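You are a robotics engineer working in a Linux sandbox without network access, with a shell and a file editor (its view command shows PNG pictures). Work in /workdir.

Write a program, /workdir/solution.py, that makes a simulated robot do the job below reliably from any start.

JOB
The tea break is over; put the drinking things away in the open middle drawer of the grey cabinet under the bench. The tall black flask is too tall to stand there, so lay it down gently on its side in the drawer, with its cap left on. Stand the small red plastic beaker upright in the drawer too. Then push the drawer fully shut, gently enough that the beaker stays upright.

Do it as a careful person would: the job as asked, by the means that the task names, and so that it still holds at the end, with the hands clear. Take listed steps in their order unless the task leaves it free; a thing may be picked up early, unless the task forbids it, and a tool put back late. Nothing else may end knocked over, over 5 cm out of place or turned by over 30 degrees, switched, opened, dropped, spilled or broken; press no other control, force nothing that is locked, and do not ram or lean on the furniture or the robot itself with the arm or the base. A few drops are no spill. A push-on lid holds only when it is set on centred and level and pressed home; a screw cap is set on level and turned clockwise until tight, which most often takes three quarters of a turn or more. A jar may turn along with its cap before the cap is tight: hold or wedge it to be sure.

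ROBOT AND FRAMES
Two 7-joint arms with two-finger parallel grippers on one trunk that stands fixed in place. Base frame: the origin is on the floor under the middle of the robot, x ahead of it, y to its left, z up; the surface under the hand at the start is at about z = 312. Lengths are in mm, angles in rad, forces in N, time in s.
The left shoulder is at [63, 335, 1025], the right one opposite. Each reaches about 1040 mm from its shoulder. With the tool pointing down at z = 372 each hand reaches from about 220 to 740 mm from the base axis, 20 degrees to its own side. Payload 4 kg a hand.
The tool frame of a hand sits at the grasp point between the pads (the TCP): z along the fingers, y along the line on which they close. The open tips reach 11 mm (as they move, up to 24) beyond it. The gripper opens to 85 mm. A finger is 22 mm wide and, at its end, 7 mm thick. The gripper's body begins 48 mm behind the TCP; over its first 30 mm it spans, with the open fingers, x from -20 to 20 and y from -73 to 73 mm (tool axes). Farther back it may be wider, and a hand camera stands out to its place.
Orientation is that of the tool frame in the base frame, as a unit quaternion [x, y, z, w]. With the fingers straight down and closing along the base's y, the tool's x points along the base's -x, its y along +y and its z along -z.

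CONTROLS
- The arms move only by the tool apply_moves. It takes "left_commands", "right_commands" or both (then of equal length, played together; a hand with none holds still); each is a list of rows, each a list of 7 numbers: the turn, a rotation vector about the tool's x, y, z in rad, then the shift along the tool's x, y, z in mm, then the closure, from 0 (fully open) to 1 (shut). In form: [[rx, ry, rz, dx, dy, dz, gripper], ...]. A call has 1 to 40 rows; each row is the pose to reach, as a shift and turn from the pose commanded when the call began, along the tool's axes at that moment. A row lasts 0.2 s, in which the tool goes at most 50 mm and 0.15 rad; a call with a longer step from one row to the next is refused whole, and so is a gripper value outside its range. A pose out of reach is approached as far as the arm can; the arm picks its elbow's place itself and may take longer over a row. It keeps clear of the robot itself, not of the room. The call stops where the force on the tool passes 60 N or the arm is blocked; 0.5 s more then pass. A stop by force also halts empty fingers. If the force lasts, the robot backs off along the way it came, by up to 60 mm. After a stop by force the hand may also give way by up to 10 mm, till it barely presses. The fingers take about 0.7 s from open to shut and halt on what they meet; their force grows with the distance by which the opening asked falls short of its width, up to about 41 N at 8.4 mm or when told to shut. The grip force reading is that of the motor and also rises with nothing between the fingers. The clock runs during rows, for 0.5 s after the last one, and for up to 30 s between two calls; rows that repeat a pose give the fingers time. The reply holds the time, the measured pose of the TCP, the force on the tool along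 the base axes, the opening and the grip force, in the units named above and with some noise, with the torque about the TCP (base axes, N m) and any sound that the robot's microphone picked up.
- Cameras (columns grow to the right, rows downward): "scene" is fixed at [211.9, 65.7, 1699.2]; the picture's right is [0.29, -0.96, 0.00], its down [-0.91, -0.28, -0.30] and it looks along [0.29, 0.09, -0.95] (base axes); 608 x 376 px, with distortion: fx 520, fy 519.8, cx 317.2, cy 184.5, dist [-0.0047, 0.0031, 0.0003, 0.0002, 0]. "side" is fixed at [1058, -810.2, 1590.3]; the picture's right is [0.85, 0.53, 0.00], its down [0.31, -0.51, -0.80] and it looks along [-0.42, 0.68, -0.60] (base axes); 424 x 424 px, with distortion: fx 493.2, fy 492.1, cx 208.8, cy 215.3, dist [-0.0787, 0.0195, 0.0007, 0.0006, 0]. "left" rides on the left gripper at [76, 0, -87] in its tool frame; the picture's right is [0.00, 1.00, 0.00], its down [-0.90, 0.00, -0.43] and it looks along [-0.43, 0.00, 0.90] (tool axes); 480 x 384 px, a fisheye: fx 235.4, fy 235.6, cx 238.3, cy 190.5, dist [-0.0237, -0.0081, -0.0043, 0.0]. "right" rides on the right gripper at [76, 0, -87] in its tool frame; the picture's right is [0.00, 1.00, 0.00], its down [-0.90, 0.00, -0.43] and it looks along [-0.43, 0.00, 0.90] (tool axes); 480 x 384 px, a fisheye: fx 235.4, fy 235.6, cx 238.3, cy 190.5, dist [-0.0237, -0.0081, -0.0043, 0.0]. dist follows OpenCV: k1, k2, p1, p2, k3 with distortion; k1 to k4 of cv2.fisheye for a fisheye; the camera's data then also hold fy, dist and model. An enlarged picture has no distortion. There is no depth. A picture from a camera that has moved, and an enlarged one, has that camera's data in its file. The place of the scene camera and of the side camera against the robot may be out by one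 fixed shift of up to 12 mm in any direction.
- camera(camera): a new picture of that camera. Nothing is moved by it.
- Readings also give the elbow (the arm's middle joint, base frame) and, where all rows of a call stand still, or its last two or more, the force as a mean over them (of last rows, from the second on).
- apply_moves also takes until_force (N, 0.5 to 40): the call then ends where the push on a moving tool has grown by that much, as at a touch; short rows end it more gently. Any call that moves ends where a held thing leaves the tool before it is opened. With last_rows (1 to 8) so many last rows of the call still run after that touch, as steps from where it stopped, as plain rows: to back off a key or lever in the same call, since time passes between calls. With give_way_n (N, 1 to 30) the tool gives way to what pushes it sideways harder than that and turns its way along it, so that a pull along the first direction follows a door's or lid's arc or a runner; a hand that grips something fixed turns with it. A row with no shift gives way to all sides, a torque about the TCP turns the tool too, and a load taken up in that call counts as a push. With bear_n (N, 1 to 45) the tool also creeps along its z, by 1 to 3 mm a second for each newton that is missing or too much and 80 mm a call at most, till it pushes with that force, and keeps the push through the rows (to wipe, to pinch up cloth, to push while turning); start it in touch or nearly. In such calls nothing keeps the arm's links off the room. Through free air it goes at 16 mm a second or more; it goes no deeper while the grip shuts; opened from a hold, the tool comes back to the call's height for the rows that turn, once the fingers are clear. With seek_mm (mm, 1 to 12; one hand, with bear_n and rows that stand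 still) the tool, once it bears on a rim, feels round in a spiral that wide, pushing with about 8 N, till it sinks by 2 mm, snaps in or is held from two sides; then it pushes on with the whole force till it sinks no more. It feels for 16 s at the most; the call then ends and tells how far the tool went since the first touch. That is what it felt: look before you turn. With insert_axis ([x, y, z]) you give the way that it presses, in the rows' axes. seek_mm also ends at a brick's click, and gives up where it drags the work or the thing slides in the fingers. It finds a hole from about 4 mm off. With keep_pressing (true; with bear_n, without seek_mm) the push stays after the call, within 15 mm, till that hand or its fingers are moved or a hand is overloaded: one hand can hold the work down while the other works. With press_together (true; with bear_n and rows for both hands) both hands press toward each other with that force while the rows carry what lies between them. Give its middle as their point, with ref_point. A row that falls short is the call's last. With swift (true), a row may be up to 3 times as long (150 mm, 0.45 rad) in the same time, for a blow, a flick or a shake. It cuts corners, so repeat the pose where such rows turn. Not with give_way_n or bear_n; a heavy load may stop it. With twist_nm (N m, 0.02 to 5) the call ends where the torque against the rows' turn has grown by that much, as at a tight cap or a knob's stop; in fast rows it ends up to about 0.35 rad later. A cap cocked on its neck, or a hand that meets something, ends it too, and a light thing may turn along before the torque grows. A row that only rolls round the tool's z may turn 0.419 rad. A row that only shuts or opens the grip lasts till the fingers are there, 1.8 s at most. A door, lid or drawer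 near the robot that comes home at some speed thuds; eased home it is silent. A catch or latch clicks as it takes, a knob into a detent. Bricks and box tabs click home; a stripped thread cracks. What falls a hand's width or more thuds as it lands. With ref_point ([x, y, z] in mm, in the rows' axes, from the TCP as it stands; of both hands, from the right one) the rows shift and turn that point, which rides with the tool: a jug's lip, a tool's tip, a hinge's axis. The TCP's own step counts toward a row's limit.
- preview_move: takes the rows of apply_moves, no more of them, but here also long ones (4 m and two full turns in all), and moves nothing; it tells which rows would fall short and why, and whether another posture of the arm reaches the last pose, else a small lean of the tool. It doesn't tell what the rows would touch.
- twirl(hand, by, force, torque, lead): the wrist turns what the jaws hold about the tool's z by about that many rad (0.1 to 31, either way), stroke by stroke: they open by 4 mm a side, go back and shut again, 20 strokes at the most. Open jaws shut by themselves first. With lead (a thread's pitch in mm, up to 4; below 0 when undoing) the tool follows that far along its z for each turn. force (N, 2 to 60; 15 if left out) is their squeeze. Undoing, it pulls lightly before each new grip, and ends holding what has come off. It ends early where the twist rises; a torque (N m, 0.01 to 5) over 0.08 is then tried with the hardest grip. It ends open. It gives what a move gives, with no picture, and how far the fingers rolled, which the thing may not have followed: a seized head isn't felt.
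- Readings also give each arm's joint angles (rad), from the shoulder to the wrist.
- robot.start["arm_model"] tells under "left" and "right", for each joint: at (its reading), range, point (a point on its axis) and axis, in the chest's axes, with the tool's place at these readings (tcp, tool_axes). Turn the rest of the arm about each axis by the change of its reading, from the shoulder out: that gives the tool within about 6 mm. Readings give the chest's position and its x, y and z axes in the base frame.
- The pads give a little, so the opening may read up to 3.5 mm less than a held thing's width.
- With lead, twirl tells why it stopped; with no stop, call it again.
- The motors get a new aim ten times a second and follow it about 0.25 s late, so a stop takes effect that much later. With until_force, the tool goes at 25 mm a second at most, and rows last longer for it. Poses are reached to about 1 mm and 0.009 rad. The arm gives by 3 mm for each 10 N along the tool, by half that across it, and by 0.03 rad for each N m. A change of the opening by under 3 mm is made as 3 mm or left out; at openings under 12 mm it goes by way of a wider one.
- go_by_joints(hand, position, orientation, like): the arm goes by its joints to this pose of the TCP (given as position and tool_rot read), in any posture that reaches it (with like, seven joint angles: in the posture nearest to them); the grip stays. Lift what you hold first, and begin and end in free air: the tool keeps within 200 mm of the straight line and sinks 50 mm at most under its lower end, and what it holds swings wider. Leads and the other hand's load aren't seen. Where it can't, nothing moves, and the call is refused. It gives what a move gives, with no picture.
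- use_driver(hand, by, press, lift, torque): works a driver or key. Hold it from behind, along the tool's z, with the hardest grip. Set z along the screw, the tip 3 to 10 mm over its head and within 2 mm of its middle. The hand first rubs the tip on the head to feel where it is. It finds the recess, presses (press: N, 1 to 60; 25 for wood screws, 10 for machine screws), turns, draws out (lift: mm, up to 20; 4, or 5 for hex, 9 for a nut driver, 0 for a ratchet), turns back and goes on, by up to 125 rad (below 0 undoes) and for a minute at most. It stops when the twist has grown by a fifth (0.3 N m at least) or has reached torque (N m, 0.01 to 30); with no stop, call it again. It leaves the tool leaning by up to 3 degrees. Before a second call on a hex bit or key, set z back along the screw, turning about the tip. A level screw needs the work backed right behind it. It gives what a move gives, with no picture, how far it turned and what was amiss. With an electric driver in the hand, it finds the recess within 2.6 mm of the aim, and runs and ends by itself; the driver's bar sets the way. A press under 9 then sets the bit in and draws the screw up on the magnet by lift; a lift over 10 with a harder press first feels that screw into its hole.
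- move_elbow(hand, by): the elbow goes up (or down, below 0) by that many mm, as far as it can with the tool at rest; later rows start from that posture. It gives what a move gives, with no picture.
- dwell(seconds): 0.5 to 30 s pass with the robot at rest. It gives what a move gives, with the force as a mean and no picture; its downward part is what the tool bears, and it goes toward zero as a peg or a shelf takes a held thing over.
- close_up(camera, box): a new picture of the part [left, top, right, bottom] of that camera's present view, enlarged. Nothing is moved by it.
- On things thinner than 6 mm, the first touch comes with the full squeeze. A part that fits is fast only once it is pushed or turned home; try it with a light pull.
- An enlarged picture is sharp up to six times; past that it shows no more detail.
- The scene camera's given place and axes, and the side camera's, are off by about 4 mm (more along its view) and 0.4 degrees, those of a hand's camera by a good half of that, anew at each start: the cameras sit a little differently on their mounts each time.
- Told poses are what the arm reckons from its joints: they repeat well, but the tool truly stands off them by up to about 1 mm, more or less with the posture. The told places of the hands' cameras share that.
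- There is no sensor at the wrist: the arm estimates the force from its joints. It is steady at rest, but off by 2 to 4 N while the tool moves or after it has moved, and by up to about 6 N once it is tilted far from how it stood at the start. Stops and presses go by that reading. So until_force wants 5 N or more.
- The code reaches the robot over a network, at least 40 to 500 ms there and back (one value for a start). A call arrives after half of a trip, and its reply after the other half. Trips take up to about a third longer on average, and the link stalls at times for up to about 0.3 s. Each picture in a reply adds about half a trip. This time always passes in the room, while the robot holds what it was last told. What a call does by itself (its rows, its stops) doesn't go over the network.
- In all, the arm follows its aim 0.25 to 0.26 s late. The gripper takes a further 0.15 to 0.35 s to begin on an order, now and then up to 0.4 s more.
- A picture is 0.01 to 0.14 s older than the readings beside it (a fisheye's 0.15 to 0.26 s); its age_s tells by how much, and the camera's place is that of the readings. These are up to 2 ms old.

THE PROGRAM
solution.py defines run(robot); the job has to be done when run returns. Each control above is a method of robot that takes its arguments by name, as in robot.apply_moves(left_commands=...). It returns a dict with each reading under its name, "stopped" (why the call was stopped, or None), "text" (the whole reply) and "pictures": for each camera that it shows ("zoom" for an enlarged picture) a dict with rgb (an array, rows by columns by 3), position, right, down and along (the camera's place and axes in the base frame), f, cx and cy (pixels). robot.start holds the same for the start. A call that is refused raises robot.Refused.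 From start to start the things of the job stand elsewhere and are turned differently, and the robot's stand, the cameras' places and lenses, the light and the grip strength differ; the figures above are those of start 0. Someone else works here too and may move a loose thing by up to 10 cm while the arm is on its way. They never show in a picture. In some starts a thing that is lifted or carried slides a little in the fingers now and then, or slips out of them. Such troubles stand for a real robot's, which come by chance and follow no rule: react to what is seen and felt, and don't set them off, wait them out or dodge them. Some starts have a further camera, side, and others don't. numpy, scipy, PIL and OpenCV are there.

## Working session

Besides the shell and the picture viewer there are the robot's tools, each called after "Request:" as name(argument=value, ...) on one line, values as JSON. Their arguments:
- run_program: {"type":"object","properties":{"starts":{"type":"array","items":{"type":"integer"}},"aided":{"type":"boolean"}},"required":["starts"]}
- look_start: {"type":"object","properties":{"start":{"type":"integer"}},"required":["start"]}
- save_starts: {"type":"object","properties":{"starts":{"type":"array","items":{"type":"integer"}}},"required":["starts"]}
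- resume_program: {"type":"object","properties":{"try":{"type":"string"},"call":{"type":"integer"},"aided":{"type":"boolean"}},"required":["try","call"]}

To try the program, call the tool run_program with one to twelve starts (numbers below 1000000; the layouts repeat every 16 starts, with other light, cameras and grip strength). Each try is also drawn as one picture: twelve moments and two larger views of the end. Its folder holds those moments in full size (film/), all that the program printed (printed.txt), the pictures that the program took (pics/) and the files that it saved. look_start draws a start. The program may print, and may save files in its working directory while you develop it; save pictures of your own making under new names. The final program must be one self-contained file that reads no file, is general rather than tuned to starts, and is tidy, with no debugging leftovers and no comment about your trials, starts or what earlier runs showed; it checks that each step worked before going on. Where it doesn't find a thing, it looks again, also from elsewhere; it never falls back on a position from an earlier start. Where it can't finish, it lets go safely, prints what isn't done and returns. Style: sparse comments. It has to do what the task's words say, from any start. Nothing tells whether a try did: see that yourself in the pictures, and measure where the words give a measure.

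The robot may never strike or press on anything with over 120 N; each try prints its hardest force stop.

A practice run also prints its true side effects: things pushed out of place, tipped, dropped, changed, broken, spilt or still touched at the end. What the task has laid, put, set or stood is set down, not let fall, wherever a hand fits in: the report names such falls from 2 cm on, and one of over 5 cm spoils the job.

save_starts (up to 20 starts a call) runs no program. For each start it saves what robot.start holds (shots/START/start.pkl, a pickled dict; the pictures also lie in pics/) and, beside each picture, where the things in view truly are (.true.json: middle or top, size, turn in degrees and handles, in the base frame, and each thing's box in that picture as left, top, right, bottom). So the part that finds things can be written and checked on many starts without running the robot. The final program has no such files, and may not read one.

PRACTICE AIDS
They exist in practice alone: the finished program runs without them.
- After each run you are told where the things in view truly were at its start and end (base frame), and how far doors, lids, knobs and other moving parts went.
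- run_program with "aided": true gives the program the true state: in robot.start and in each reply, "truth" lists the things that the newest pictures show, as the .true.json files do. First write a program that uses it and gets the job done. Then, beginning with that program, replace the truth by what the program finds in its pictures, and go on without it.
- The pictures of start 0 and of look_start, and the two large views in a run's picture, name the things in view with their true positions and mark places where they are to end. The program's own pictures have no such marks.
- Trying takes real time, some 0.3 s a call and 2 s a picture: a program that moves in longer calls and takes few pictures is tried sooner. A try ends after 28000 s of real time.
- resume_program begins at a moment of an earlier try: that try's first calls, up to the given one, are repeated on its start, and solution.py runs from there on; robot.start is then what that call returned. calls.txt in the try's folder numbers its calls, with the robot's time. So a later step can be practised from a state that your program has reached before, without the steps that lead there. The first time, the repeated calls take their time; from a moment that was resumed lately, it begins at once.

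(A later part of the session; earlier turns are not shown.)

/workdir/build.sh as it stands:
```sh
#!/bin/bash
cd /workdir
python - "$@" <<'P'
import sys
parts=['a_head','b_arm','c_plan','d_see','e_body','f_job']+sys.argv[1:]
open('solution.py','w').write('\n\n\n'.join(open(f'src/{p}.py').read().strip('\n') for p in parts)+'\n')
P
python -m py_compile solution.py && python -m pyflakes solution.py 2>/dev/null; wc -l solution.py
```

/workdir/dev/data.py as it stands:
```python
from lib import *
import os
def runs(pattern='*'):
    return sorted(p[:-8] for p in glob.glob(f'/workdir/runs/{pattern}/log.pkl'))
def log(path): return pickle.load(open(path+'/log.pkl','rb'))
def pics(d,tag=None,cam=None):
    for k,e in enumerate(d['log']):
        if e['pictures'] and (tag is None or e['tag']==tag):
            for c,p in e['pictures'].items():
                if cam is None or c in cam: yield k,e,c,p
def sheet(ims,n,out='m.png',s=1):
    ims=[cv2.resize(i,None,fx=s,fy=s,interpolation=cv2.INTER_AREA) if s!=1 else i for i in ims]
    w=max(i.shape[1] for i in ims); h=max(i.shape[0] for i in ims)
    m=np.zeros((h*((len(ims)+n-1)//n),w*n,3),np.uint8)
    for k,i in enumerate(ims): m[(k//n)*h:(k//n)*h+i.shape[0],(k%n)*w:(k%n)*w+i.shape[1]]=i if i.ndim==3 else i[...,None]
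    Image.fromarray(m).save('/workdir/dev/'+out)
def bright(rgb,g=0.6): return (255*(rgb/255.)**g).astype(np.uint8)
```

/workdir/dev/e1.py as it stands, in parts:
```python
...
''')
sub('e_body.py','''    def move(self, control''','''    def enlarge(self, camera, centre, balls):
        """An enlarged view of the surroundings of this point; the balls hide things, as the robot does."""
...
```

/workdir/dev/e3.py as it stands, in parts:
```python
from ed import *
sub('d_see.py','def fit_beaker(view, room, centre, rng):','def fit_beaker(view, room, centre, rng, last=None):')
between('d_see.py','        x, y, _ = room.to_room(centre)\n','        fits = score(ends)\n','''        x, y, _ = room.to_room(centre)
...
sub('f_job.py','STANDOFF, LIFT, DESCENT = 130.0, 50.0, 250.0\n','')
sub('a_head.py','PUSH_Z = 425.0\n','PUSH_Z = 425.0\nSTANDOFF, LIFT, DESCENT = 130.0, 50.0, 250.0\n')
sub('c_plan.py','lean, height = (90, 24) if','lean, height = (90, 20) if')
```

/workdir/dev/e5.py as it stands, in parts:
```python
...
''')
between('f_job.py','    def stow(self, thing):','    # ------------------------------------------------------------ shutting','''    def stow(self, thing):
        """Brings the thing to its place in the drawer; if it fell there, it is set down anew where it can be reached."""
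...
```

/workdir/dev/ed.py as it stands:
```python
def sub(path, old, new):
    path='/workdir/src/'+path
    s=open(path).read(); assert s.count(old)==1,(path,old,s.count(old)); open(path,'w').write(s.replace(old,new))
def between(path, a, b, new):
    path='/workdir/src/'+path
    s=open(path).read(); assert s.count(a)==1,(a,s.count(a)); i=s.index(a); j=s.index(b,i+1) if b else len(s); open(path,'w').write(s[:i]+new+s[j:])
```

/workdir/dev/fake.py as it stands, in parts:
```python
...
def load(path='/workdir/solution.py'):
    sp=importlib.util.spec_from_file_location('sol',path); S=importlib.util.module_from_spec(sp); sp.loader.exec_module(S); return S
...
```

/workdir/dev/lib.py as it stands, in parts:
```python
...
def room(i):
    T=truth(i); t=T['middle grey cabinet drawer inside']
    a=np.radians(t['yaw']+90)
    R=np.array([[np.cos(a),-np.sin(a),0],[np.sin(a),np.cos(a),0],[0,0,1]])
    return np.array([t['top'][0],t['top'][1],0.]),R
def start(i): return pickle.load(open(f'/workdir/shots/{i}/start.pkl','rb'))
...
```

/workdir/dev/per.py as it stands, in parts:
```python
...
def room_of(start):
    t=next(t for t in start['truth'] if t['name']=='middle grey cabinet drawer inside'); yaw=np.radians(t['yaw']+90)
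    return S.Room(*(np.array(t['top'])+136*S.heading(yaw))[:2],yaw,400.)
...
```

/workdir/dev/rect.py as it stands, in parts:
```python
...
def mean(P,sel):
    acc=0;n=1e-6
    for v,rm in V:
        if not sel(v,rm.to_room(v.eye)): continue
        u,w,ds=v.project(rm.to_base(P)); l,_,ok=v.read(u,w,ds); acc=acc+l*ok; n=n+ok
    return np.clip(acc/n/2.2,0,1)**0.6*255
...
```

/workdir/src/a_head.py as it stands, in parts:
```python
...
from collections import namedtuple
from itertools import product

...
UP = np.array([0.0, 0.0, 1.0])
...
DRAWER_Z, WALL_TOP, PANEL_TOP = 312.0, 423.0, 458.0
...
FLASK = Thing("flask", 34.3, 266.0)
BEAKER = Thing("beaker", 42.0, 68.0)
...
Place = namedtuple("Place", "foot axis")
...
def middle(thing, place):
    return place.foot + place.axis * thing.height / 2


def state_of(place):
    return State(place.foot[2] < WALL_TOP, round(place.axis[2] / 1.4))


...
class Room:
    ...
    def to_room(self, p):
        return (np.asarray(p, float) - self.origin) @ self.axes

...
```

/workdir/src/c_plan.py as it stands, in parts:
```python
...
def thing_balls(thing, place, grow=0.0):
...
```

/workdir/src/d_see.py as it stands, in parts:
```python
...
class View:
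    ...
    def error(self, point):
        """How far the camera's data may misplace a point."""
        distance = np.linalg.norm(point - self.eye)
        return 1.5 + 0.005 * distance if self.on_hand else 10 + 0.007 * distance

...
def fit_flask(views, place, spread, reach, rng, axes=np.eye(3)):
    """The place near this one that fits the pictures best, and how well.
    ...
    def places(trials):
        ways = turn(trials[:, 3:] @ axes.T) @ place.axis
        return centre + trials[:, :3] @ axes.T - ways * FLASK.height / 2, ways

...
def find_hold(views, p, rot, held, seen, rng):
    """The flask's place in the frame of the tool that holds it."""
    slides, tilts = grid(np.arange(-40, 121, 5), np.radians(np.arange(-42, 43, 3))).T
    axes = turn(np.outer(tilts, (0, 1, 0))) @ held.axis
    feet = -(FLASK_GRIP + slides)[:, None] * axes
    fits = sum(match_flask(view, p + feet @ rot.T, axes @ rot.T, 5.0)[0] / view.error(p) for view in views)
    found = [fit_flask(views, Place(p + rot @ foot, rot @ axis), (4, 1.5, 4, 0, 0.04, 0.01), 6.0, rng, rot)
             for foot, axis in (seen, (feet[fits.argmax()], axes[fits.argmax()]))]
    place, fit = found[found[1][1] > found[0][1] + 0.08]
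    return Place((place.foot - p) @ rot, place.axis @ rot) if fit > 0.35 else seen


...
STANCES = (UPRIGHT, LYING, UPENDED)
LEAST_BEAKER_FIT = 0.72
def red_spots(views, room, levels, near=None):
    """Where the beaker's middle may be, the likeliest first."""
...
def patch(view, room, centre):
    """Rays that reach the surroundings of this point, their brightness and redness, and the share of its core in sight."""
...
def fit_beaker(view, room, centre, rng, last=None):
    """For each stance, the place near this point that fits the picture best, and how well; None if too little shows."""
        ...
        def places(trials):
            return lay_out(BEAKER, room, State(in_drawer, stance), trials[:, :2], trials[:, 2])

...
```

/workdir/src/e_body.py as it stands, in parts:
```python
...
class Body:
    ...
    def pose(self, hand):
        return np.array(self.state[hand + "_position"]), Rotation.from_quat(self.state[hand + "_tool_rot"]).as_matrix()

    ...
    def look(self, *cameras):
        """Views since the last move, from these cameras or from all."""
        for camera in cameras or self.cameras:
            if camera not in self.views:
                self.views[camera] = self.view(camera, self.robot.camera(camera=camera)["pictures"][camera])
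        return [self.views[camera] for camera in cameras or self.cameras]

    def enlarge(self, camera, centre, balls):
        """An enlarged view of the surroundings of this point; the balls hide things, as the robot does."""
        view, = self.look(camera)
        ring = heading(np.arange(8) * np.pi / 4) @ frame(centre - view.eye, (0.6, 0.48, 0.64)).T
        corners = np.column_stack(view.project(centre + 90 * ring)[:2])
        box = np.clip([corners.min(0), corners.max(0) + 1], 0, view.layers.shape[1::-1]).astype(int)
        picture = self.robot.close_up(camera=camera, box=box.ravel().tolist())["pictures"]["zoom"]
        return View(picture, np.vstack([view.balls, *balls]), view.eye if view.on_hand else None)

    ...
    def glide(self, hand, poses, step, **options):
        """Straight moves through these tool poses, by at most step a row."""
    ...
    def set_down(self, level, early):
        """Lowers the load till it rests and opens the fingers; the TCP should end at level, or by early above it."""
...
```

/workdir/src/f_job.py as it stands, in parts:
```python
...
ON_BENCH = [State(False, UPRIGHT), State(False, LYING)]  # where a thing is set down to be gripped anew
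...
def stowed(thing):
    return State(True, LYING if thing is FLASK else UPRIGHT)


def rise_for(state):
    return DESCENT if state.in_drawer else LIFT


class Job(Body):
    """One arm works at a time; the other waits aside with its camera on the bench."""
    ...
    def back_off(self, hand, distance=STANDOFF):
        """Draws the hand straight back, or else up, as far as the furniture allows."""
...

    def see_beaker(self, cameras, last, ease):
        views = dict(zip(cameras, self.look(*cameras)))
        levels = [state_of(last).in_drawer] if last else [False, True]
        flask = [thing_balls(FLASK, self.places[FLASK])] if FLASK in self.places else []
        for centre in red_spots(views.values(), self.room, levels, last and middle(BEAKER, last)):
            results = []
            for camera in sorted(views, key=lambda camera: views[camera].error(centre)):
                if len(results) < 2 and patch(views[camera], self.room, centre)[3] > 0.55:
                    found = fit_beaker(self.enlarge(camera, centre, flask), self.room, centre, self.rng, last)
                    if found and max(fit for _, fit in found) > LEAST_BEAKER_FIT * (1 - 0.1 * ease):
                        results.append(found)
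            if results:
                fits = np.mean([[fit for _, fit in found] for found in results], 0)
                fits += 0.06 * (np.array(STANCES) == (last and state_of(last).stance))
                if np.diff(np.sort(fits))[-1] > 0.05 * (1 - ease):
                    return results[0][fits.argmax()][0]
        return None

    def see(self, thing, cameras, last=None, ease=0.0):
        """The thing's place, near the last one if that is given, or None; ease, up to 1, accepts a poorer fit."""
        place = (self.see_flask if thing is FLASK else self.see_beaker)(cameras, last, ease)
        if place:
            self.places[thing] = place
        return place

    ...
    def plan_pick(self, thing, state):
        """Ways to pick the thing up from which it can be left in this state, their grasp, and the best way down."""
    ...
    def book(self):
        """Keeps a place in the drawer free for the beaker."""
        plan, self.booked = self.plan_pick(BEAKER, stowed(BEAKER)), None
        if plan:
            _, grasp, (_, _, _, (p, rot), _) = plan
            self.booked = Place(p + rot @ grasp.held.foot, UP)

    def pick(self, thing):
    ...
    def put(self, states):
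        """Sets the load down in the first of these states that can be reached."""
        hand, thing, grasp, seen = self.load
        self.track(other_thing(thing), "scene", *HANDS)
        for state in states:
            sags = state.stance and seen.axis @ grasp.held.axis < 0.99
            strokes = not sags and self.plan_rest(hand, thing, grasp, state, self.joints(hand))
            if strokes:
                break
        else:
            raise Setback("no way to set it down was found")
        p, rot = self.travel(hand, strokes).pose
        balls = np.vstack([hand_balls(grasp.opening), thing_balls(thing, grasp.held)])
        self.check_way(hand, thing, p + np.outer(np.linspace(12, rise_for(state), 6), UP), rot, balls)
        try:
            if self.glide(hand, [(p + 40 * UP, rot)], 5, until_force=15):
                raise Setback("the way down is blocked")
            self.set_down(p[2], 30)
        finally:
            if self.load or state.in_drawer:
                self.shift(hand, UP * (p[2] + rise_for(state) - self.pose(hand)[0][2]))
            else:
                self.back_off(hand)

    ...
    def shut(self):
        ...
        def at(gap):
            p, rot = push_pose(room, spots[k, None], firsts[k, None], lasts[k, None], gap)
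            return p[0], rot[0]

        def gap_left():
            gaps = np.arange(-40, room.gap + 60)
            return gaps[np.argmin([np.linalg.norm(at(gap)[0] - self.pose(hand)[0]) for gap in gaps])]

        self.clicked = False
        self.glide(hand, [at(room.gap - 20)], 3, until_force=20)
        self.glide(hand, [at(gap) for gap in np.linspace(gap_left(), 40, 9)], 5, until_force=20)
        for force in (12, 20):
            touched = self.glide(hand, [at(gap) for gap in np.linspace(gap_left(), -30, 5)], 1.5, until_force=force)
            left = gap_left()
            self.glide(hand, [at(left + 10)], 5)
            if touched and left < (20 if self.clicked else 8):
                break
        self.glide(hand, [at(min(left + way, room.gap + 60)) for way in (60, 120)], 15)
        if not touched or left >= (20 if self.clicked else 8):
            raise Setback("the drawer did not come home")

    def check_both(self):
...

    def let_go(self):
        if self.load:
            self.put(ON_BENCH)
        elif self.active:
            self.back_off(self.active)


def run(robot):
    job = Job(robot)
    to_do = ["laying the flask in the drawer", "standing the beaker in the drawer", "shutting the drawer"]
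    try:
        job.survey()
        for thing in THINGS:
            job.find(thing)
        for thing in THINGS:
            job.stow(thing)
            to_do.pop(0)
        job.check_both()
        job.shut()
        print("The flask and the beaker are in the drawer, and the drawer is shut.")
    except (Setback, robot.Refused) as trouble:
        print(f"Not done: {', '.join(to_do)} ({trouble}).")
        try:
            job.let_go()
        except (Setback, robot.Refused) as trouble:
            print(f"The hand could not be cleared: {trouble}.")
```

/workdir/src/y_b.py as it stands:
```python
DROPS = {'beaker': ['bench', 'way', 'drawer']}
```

View /workdir/runs/020_start42/film.png

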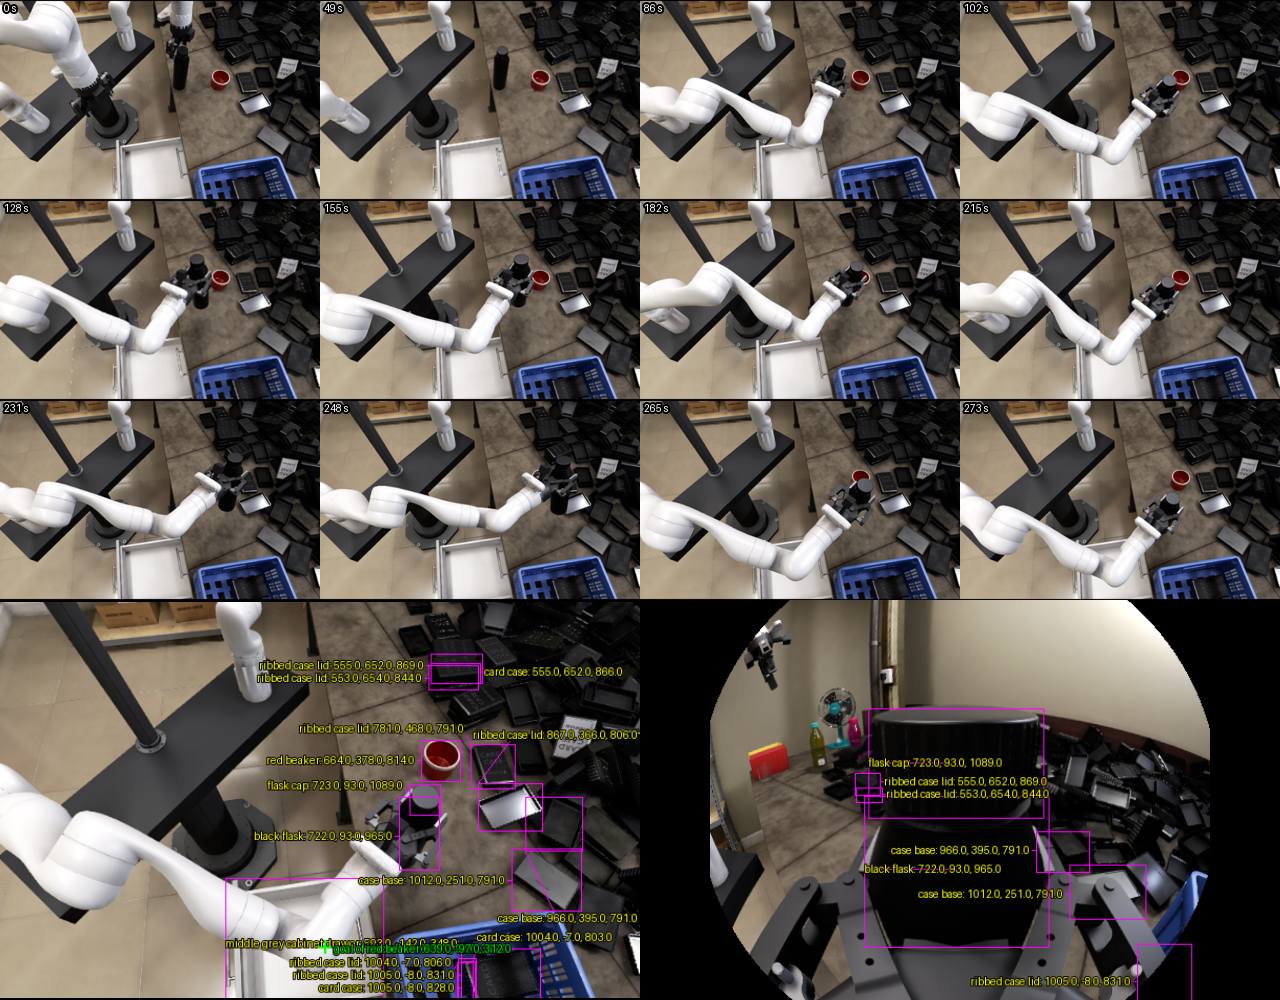

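```bash
cd /workdir; cp -r src src_ctx4; cd dev; python - <<'P'
from ed import *
sub('f_job.py',"np.linspace(12, rise_for(state), 6)","np.linspace(25, rise_for(state), 6)")
between('f_job.py',"    def see_beaker(","    def see(self",'''    def flask_balls(self):
        """Balls over the flask, held or not, as far as its place is known."""
        place = placed(self.load.seen, *self.pose(self.load.hand)) if self.load else self.places.get(FLASK)
        return thing_balls(FLASK, place) if place else np.zeros((0, 4))

    def see_beaker(self, cameras, last, ease):
        views = dict(zip(cameras, self.look(*cameras)))
        levels = [state_of(last).in_drawer] if last else [False, True]
        least = LEAST_BEAKER_FIT * (1 - 0.1 * ease)
        for centre in red_spots(views.values(), self.room, levels, last and middle(BEAKER, last)):
            results = []
            for camera in sorted(views, key=lambda camera: views[camera].error(centre)):
                if len(results) < 2 and patch(views[camera], self.room, centre)[3] > 0.55:
                    view = self.enlarge(camera, centre, self.flask_balls())
                    found = fit_beaker(view, self.room, centre, self.rng, last)
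                    if found and max(fit for _, fit in found) > least:
                        results.append(found)
            if results:
                fits = np.array([[max(fit, 0.5) for _, fit in found] for found in results])
                votes = fits.mean(0) + 0.06 * (np.array(STANCES) == (last and state_of(last).stance))
                if np.diff(np.sort(votes))[-1] > 0.05 * (1 - ease):
                    best = votes.argmax()
                    return results[np.argmax(fits[:, best] > least)][best][0]
        return None

''')
sub('e_body.py',"np.vstack([view.balls, *balls])","np.vstack([view.balls, balls])")
sub('a_head.py','''def state_of(place):''','''def placed(held, p, rot):
    """Where a thing is that has this place in the frame of a tool."""
    return Place(p + rot @ held.foot, rot @ held.axis)


def state_of(place):''')
sub('d_see.py','''    found = [fit_flask(views, Place(p + rot @ foot, rot @ axis), (4, 1.5, 4, 0, 0.04, 0.01), 6.0, rng, rot)
             for foot, axis in (seen, (feet[fits.argmax()], axes[fits.argmax()]))]''','''    found = [fit_flask(views, placed(guess, p, rot), (4, 1.5, 4, 0, 0.04, 0.01), 6.0, rng, rot)
             for guess in (seen, Place(feet[fits.argmax()], axes[fits.argmax()]))]''')
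sub('f_job.py','''        plan, self.booked = self.plan_pick(BEAKER, stowed(BEAKER)), None
        if plan:
            _, grasp, (_, _, _, (p, rot), _) = plan
            self.booked = Place(p + rot @ grasp.held.foot, UP)
''','''        plan, self.booked = self.plan_pick(BEAKER, stowed(BEAKER)), None
        if plan:
            _, grasp, rest = plan
            self.booked = placed(grasp.held, *rest.pose)
''')
between('f_job.py',"    def let_go(","\n\ndef run(",'''    def let_go(self):
        """Sets down what is held, at worst on what lies straight under it, and draws the hand back."""
        for _ in range(3):
            if self.load:
                with suppress(Setback):
                    self.put(ON_BENCH)
        if self.load:
            self.set_down(DRAWER_Z, np.inf)
        if self.active:
            self.back_off(self.active)
''')
sub('a_head.py',"from itertools import product","from contextlib import suppress\nfrom itertools import product")
sub('f_job.py','''            left = gap_left()
            self.glide(hand, [at(left + 10)], 5)
            if touched and left < (20 if self.clicked else 8):
                break
        self.glide(hand, [at(min(left + way, room.gap + 60)) for way in (60, 120)], 15)
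        if not touched or left >= (20 if self.clicked else 8):
''','''            left = gap_left()
            home = touched and left < (20 if self.clicked else 8)
            self.glide(hand, [at(left + 10)], 5)
            if home:
                break
        self.glide(hand, [at(min(left + way, room.gap + 60)) for way in (60, 120)], 15)
        if not home:
''')
P
cd ..; cat > src/y_high.py <<'P'
open_inject = '''
_pick, _holding, _slid2 = Job.pick, holding, Job.has_slid
RIG = dict(on=False, used=False, skip=False)
def holding(held, feet, axes, hints):
    p, rot = _holding(held, feet, axes, hints)
    if RIG['on'] and np.ndim(feet) == 1 and np.ndim(axes) == 1:
        p = p + RIG['by'] * axes
    return p, rot
def pick(self, thing):
    if thing is FLASK and not RIG['used']:
        rng = np.random.default_rng(int(abs(self.robot.start['right_position'][0]) * 10 + abs(self.robot.start['left_position'][1]) * 1000))
        RIG.update(on=True, used=True, skip=True, by=rng.uniform(35, 72))
        print('RIG high by', round(RIG['by']))
    try:
        _pick(self, thing)
    finally:
        RIG['on'] = RIG['skip'] = False
def has_slid(self):
    return False if RIG['skip'] else _slid2(self)
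Job.pick, Job.has_slid = pick, has_slid
'''
P
./build.sh z_log y_high
```

```text
1488 solution.py
```

Request:
run_program(starts=[42,41,75,79,68,70], aided=true)

```text
start 42: the program ran to its end; ended at 330 s after 168 calls; force stops 0; side effects: none; picture: runs/021_start42/film.png
truly, at the start (base frame, mm): black flask middle [499.0, 252.0, 911.0], turned -12.0 degrees; middle grey cabinet drawer inside top [639.0, -97.0, 312.0], turned -45.0 degrees; red beaker middle [664.0, 378.0, 814.0], turned 92.0 degrees; middle grey cabinet drawer middle [593.0, -142.0, 348.0], slid to 400.0 (shut 0.0, open 455.0); flask cap middle [499.0, 252.0, 1035.0], turned -12.0 degrees; ribbed case lid middle [656.0, 600.0, 844.0], turned 63.0 degrees
truly, at the end (base frame, mm): black flask middle [929.0, 87.0, 346.0], turned 134.0 degrees; red beaker middle [780.0, 187.0, 346.0], turned 45.0 degrees; middle grey cabinet drawer middle [876.0, 141.0, 348.0], slid to -0.0 (shut 0.0, open 455.0); flask cap middle [841.0, 0.0, 346.0], turned 134.0 degrees; top grey cabinet drawer middle [879.0, 143.0, 503.0], slid to 0.0 (shut 0.0, open 455.0); ribbed case lid middle [555.0, 652.0, 869.0], turned 45.0 degrees; card case middle [555.0, 652.0, 866.0], turned 45.0 degrees; ribbed case lid middle [553.0, 654.0, 844.0], turned 49.0 degrees; ribbed case lid middle [506.0, 743.0, 844.0], turned 37.0 degrees
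truly, parts that move: middle grey cabinet drawer slides from 0 (shut) to 455 (open) mm: 400 at the start, 0 to 400 on the way, -0 at the end; top grey cabinet drawer slides from 0 (shut) to 455 (open) mm: 0 at the start, 0 to 0 on the way, 0 at the end; bottom grey cabinet drawer slides from 0 (shut) to 455 (open) mm: 0 at the start, 0 to 0 on the way, 0 at the end
RIG high by 43
The flask needs another go: it slid in the fingers.
The flask and the beaker are in the drawer, and the drawer is shut.

start 41: the program ran to its end; ended at 349 s after 183 calls; force stops 0; side effects: none; picture: runs/021_start41/film.png
truly, at the start (base frame, mm): black flask middle [441.0, 393.0, 911.0], turned -118.0 degrees; middle grey cabinet drawer inside top [603.0, -62.0, 312.0], turned -45.0 degrees; red beaker middle [695.0, 224.0, 814.0], turned -78.0 degrees; middle grey cabinet drawer middle [558.0, -107.0, 348.0], slid to 400.0 (shut 0.0, open 455.0); flask cap middle [441.0, 393.0, 1035.0], turned -118.0 degrees; ribbed case lid middle [621.0, 635.0, 844.0], turned 63.0 degrees; ribbed case lid middle [520.0, 687.0, 869.0], turned 45.0 degrees; card case middle [621.0, 635.0, 841.0], turned 63.0 degrees; card case middle [520.0, 687.0, 866.0], turned 45.0 degrees; ribbed case lid middle [518.0, 690.0, 844.0], turned 49.0 degrees; ribbed case lid middle [621.0, 639.0, 819.0], turned 59.0 degrees; ribbed case lid middle [745.0, 503.0, 791.0], turned -48.0 degrees; card case middle [518.0, 690.0, 841.0], turned 49.0 degrees
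truly, at the end (base frame, mm): black flask middle [885.0, 129.0, 346.0], turned -45.0 degrees; red beaker middle [761.0, 208.0, 346.0], turned -129.0 degrees; middle grey cabinet drawer middle [841.0, 176.0, 348.0], slid to -0.0 (shut 0.0, open 455.0); flask cap middle [797.0, 42.0, 346.0], turned -45.0 degrees; top grey cabinet drawer middle [843.0, 179.0, 503.0], slid to 0.0 (shut 0.0, open 455.0); ribbed case lid middle [520.0, 687.0, 869.0], turned 45.0 degrees; card case middle [520.0, 687.0, 866.0], turned 45.0 degrees; ribbed case lid middle [518.0, 690.0, 844.0], turned 49.0 degrees; ribbed case lid middle [471.0, 778.0, 844.0], turned 37.0 degrees; card case middle [471.0, 778.0, 841.0], turned 37.0 degrees; ribbed case lid middle [521.0, 690.0, 819.0], turned 45.0 degrees; ribbed case lid middle [474.0, 778.0, 819.0], turned 39.0 degrees
truly, parts that move: middle grey cabinet drawer slides from 0 (shut) to 455 (open) mm: 400 at the start, 0 to 400 on the way, -0 at the end; top grey cabinet drawer slides from 0 (shut) to 455 (open) mm: 0 at the start, 0 to 0 on the way, 0 at the end; bottom grey cabinet drawer slides from 0 (shut) to 455 (open) mm: 0 at the start, 0 to 0 on the way, 0 at the end
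RIG high by 37
The flask needs another go: it slid in the fingers.
The beaker needs another go: it is not where it was.
The flask and the beaker are in the drawer, and the drawer is shut.

start 75: the program ran to its end; ended at 399 s after 225 calls; force stops 0; side effects: none; picture: runs/021_start75/film.png
truly, at the start (base frame, mm): black flask middle [897.0, 1.0, 911.0], turned -29.0 degrees; middle grey cabinet drawer inside top [504.0, -179.0, 312.0], turned -135.0 degrees; red beaker middle [817.0, -154.0, 814.0], turned -83.0 degrees; middle grey cabinet drawer middle [459.0, -133.0, 348.0], slid to 400.0 (shut 0.0, open 455.0); ribbed case lid middle [593.0, -545.0, 831.0], turned -43.0 degrees; card case middle [593.0, -545.0, 828.0], turned -43.0 degrees; ribbed case lid middle [594.0, -544.0, 806.0], turned -45.0 degrees; finished case crate middle [474.0, -587.0, 865.0], turned -135.0 degrees; card case middle [594.0, -544.0, 803.0], turned -45.0 degrees; ribbed case lid middle [528.0, -611.0, 806.0], turned -42.0 degrees; card case middle [528.0, -611.0, 803.0], turned -42.0 degrees
truly, at the end (base frame, mm): black flask middle [688.0, -465.0, 346.0], turned -135.0 degrees; red beaker middle [857.0, -419.0, 346.0], turned -85.0 degrees; middle grey cabinet drawer middle [742.0, -416.0, 348.0], slid to -0.0 (shut 0.0, open 455.0); top grey cabinet drawer middle [744.0, -419.0, 503.0], slid to 0.0 (shut 0.0, open 455.0)
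truly, parts that move: middle grey cabinet drawer slides from 0 (shut) to 455 (open) mm: 400 at the start, 0 to 400 on the way, -0 at the end; top grey cabinet drawer slides from 0 (shut) to 455 (open) mm: 0 at the start, 0 to 0 on the way, 0 at the end; bottom grey cabinet drawer slides from 0 (shut) to 455 (open) mm: 0 at the start, 0 to 0 on the way, 0 at the end
RIG high by 67
The flask needs another go: it slid in the fingers.
The flask needs another go: the way is no longer clear.
The flask and the beaker are in the drawer, and the drawer is shut.

start 79: the program ran to its end; ended at 338 s after 207 calls; force stops 0; side effects: none; picture: runs/021_start79/film.png
truly, at the start (base frame, mm): black flask middle [268.0, 587.0, 911.0], turned 83.0 degrees; middle grey cabinet drawer inside top [520.0, 433.0, 312.0], turned 0.0 degrees; red beaker middle [492.0, 671.0, 814.0], turned -47.0 degrees; middle grey cabinet drawer middle [520.0, 369.0, 348.0], slid to 400.0 (shut 0.0, open 455.0); flask cap middle [268.0, 587.0, 1035.0], turned 83.0 degrees
truly, at the end (base frame, mm): black flask middle [454.0, 762.0, 346.0], turned 0.0 degrees; red beaker middle [598.0, 736.0, 346.0], turned -127.0 degrees; middle grey cabinet drawer middle [520.0, 769.0, 348.0], slid to -0.0 (shut 0.0, open 455.0); top grey cabinet drawer middle [520.0, 773.0, 503.0], slid to 0.0 (shut 0.0, open 455.0)
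truly, parts that move: middle grey cabinet drawer slides from 0 (shut) to 455 (open) mm: 400 at the start, 0 to 400 on the way, -0 at the end; top grey cabinet drawer slides from 0 (shut) to 455 (open) mm: 0 at the start, 0 to 0 on the way, 0 at the end; bottom grey cabinet drawer slides from 0 (shut) to 455 (open) mm: 0 at the start, 0 to 0 on the way, 0 at the end
RIG high by 62
The flask needs another go: it slid in the fingers.
The flask and the beaker are in the drawer, and the drawer is shut.

start 68: the program ran to its end; ended at 326 s after 183 calls; force stops 0; side effects: none; picture: runs/021_start68/film.png
truly, at the start (base frame, mm): black flask middle [544.0, 248.0, 911.0], turned 6.0 degrees; middle grey cabinet drawer inside top [603.0, -61.0, 312.0], turned -45.0 degrees; red beaker middle [681.0, 213.0, 814.0], turned -132.0 degrees; middle grey cabinet drawer middle [558.0, -107.0, 348.0], slid to 400.0 (shut 0.0, open 455.0); flask cap middle [544.0, 248.0, 1035.0], turned 6.0 degrees
truly, at the end (base frame, mm): black flask middle [875.0, 138.0, 346.0], turned 136.0 degrees; red beaker middle [746.0, 222.0, 346.0], turned 122.0 degrees; middle grey cabinet drawer middle [840.0, 176.0, 348.0], slid to -0.0 (shut 0.0, open 455.0); flask cap middle [788.0, 50.0, 346.0], turned 136.0 degrees; top grey cabinet drawer middle [843.0, 179.0, 503.0], slid to 0.0 (shut 0.0, open 455.0); ribbed case lid middle [519.0, 688.0, 869.0], turned 45.0 degrees; card case middle [519.0, 688.0, 866.0], turned 45.0 degrees; ribbed case lid middle [518.0, 690.0, 844.0], turned 49.0 degrees; card case middle [518.0, 690.0, 841.0], turned 49.0 degrees; ribbed case lid middle [470.0, 778.0, 844.0], turned 37.0 degrees
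truly, parts that move: middle grey cabinet drawer slides from 0 (shut) to 455 (open) mm: 400 at the start, 0 to 400 on the way, -0 at the end; top grey cabinet drawer slides from 0 (shut) to 455 (open) mm: 0 at the start, 0 to 0 on the way, 0 at the end; bottom grey cabinet drawer slides from 0 (shut) to 455 (open) mm: 0 at the start, 0 to 0 on the way, 0 at the end
RIG high by 49
The flask needs another go: it slid in the fingers.
The beaker needs another go: it is not where it was.
The flask and the beaker are in the drawer, and the drawer is shut.

start 70: the program ran to its end; ended at 449 s after 230 calls; force stops 0; side effects: none; picture: runs/021_start70/film.png
truly, at the start (base frame, mm): black flask middle [455.0, 372.0, 911.0], turned -143.0 degrees; middle grey cabinet drawer inside top [639.0, -26.0, 312.0], turned -45.0 degrees; red beaker middle [693.0, 314.0, 814.0], turned 121.0 degrees; middle grey cabinet drawer middle [593.0, -72.0, 348.0], slid to 400.0 (shut 0.0, open 455.0); flask cap middle [455.0, 372.0, 1035.0], turned -143.0 degrees
truly, at the end (base frame, mm): black flask middle [927.0, 152.0, 346.0], turned 135.0 degrees; red beaker middle [752.0, 204.0, 346.0], turned 49.0 degrees; middle grey cabinet drawer middle [876.0, 211.0, 348.0], slid to -0.0 (shut 0.0, open 455.0); top grey cabinet drawer middle [879.0, 214.0, 503.0], slid to 0.0 (shut 0.0, open 455.0); ribbed case lid middle [555.0, 723.0, 869.0], turned 45.0 degrees; card case middle [555.0, 723.0, 866.0], turned 45.0 degrees; ribbed case lid middle [553.0, 725.0, 844.0], turned 49.0 degrees; ribbed case lid middle [506.0, 814.0, 844.0], turned 37.0 degrees; card case middle [553.0, 725.0, 841.0], turned 49.0 degrees; ribbed case lid middle [557.0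, 726.0, 819.0], turned 45.0 degrees; ribbed case lid middle [509.0, 813.0, 819.0], turned 39.0 degrees
truly, parts that move: middle grey cabinet drawer slides from 0 (shut) to 455 (open) mm: 400 at the start, 0 to 400 on the way, -0 at the end; top grey cabinet drawer slides from 0 (shut) to 455 (open) mm: 0 at the start, 0 to 0 on the way, 0 at the end; bottom grey cabinet drawer slides from 0 (shut) to 455 (open) mm: 0 at the start, 0 to 0 on the way, 0 at the end
RIG high by 58
The flask needs another go: it slid in the fingers.
The flask and the beaker are in the drawer, and the drawer is shut.
```

```bash
cd /workdir/dev; cat > t_put.py <<'P'
from per import *
for r in runs(sys.argv[1]):
    d=log(r); rm=room_of(d['start']); out=[]
    for k,e in enumerate(d['log']):
        if e['tag'].endswith('set_down/grip'):
            st=e['state']; h=[x for x in e['args'] if 'commands' in x][0].split('_')[0]; p,R=pose(st,h)
            nxt=[x['truth'] for x in d['log'][k+1:k+6] if 'black flask' in x['truth']]
            t=nxt[0]['black flask'] if nxt else None
            out.append(f"{k} {h[0]} tcp {rm.to_room(p).round(0)} flask {t and rm.to_room(t['centre']).round(0)} t{t and t['tilt']}")
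    print(r[-11:]); print('  '+'\n  '.join(out))
P
python t_put.py '021*'; grep -h -E "BAD|NONE" ../runs/021*/notes.txt | cut -c1-170; grep -E "slid|check_way" ../runs/021_start75/notes.txt | cut -c1-150 | head -30
```

```text
021_start41
  90 r tcp [-242.  -66.  348.] flask [-203.  -64.  346.] t90
  155 l tcp [-199.   92.  359.] flask [-203.  -64.  346.] t90
021_start42
  94 r tcp [-248.  -63.  341.] flask [-202.  -75.  346.] t90
  142 l tcp [-274.  113.  359.] flask [-202.  -75.  346.] t90
021_start68
  97 r tcp [-257.  -63.  346.] flask [-206.  -52.  346.] t90
  156 l tcp [-198.   98.  358.] flask [-206.  -52.  346.] t90
021_start70
  80 r tcp [169.  23. 971.] flask [167.  24. 911.] t0
  158 r tcp [-208.  -64.  345.] flask [-208.  -78.  346.] t90
  202 l tcp [-256.   82.  358.] flask [-208.  -78.  346.] t90
021_start75
  73 r tcp [121.  82. 979.] flask [121.  81. 911.] t0
  156 r tcp [-205.  -66.  343.] flask [-206.  -71.  346.] t90
  203 r tcp [-157.   91.  361.] flask [-206.  -71.  346.] t90
021_start79
  77 l tcp [ 71. 215. 977.] flask [ 64. 210. 911.] t0
  142 l tcp [-208.   66.  350.] flask [-208.   66.  345.] t90
  185 l tcp [-242.  -38.  358.] flask [-208.   66.  345.] t90
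128 pick/pick/check_way/track flask NONE fits [0.31] t 1.3
133 pick/pick/check_way/track flask NONE fits [0.28] t 1.1
141 put/track flask NONE fits [0.27] t 1.4
114 pick/pick/check_way/track flask NONE fits [0.19] t 1.1
119 pick/pick/check_way/track flask NONE fits [0.18] t 1.3
127 put/track flask NONE fits [0.18] t 1.2
117 pick/pick/check_way/track flask NONE fits [0.3] t 1.4
178 pick/pick/check_way/track flask NONE fits [0.22] t 1.0
183 pick/pick/check_way/track flask NONE fits [0.2] t 0.9
191 put/track flask NONE fits [0.21] t 1.0
12 find flask NONE fits [0.16, 0.13, 0.04, 0.12] t 7.3
172 put/track flask NONE fits [0.34] t 1.1
24 pick/pick/check_way/track beaker [0, 1] fits [[1.05, 0.89, 0.95]] t 0.8 err [-4.  1. -0.] tilt 0/0 
29 pick/pick/check_way/track beaker [0, 1] fits [[0.98, 0.76, 0.74]] t 0.6 err [  9. -11.  -0.] tilt 0/0 
42 put/travel/has_slid flask [0, 1] slid True err [-2. -1. -4.] tilt 11/12 
53 put/travel/has_slid flask [0, 1] slid False err [-1. -0. -2.] tilt 18/18 
58 put/travel/has_slid flask [0, 1] slid False err [ 2.  1. -3.] tilt 7/3 
62 put/travel/has_slid flask [0, 1] slid False err [-3.  3.  1.] tilt 4/5 
66 put/travel/has_slid flask [0, 1] slid False err [-0.  1. -1.] tilt 0/1 
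68 put/check_way/track beaker [0, 1] fits [[0.99, 0.78, 0.68], [1.05, 0.77, 0.88]] t 1.1 err [ 10. -12.  -0.] tilt 0/0 
88 pick/pick/check_way/track beaker [0, 1] fits [[1.0, 0.6, 0.58], [0.99, 0.77, 0.68]] t 1.1 err [ 4.  1. -0.] tilt 0/0 
94 pick/pick/check_way/track beaker [0, 1] fits [[1.0, 0.78, 0.68], [1.05, 0.76, 0.87]] t 1.1 err [  9. -12.  -0.] tilt 0/0 
101 pick/pick/has_slid flask [0, 1] slid False err [ 1. -1. -1.] tilt 4/0 
107 put/travel/has_slid flask [0, 1] slid False err [ 1. -2.  1.] tilt 9/9 
111 put/travel/has_slid flask [0, 1] slid False err [ 2. -4.  4.] tilt 16/17 
116 put/travel/has_slid flask [0, 1] slid False err [ 1. -2.  1.] tilt 31/32 
120 put/travel/has_slid flask [0, 0] slid False err [ 5. -3.  2.] tilt 59/61 
125 put/travel/has_slid flask [0, 0] slid False err [ 2. -2. -0.] tilt 75/76 
130 put/travel/has_slid flask [0, 0] slid False err [ 6. -7. -2.] tilt 89/90 
132 put/check_way/track beaker [0, 1] fits [[0.99, 0.78, 0.68], [1.05, 0.77, 0.88]] t 1.1 err [ 10. -12.  -0.] tilt 0/0 
138 put/travel/has_slid flask [0, 0] slid False err [ 7. -4. -1.] tilt 92/91 
142 put/travel/has_slid flask [0, 0] slid False err [ 7. -5. -2.] tilt 90/90 
146 put/travel/has_slid flask [0, 0] slid False err [ 6. -6. -1.] tilt 91/91 
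150 put/travel/has_slid flask [0, 0] slid False err [ 6. -6. -1.] tilt 90/90 
152 put/check_way/track beaker [0, 1] fits [[0.99, 0.78, 0.68], [1.05, 0.76, 0.88]] t 0.9 err [ 10. -12.  -0.] tilt 0/0 
173 pick/pick/check_way/track flask [1, 0] fits [0.61] t 1.0 err [-2.  6.  0.] tilt 90/90 
178 pick/pick/check_way/track flask [1, 0] fits [0.45] t 0.9 err [-1.  5.  0.] tilt 90/90 
199 put/check_way/track flask [1, 0] fits [0.63] t 0.9 err [ 8. -5.  0.] tilt 90/90 
```

```bash
cd /workdir; echo "DROPS = {'flask': ['bench','way','way','drawer']}" > src/y_b.py; ./build.sh z_log y_b y_drop
```

```text
1509 solution.py
```

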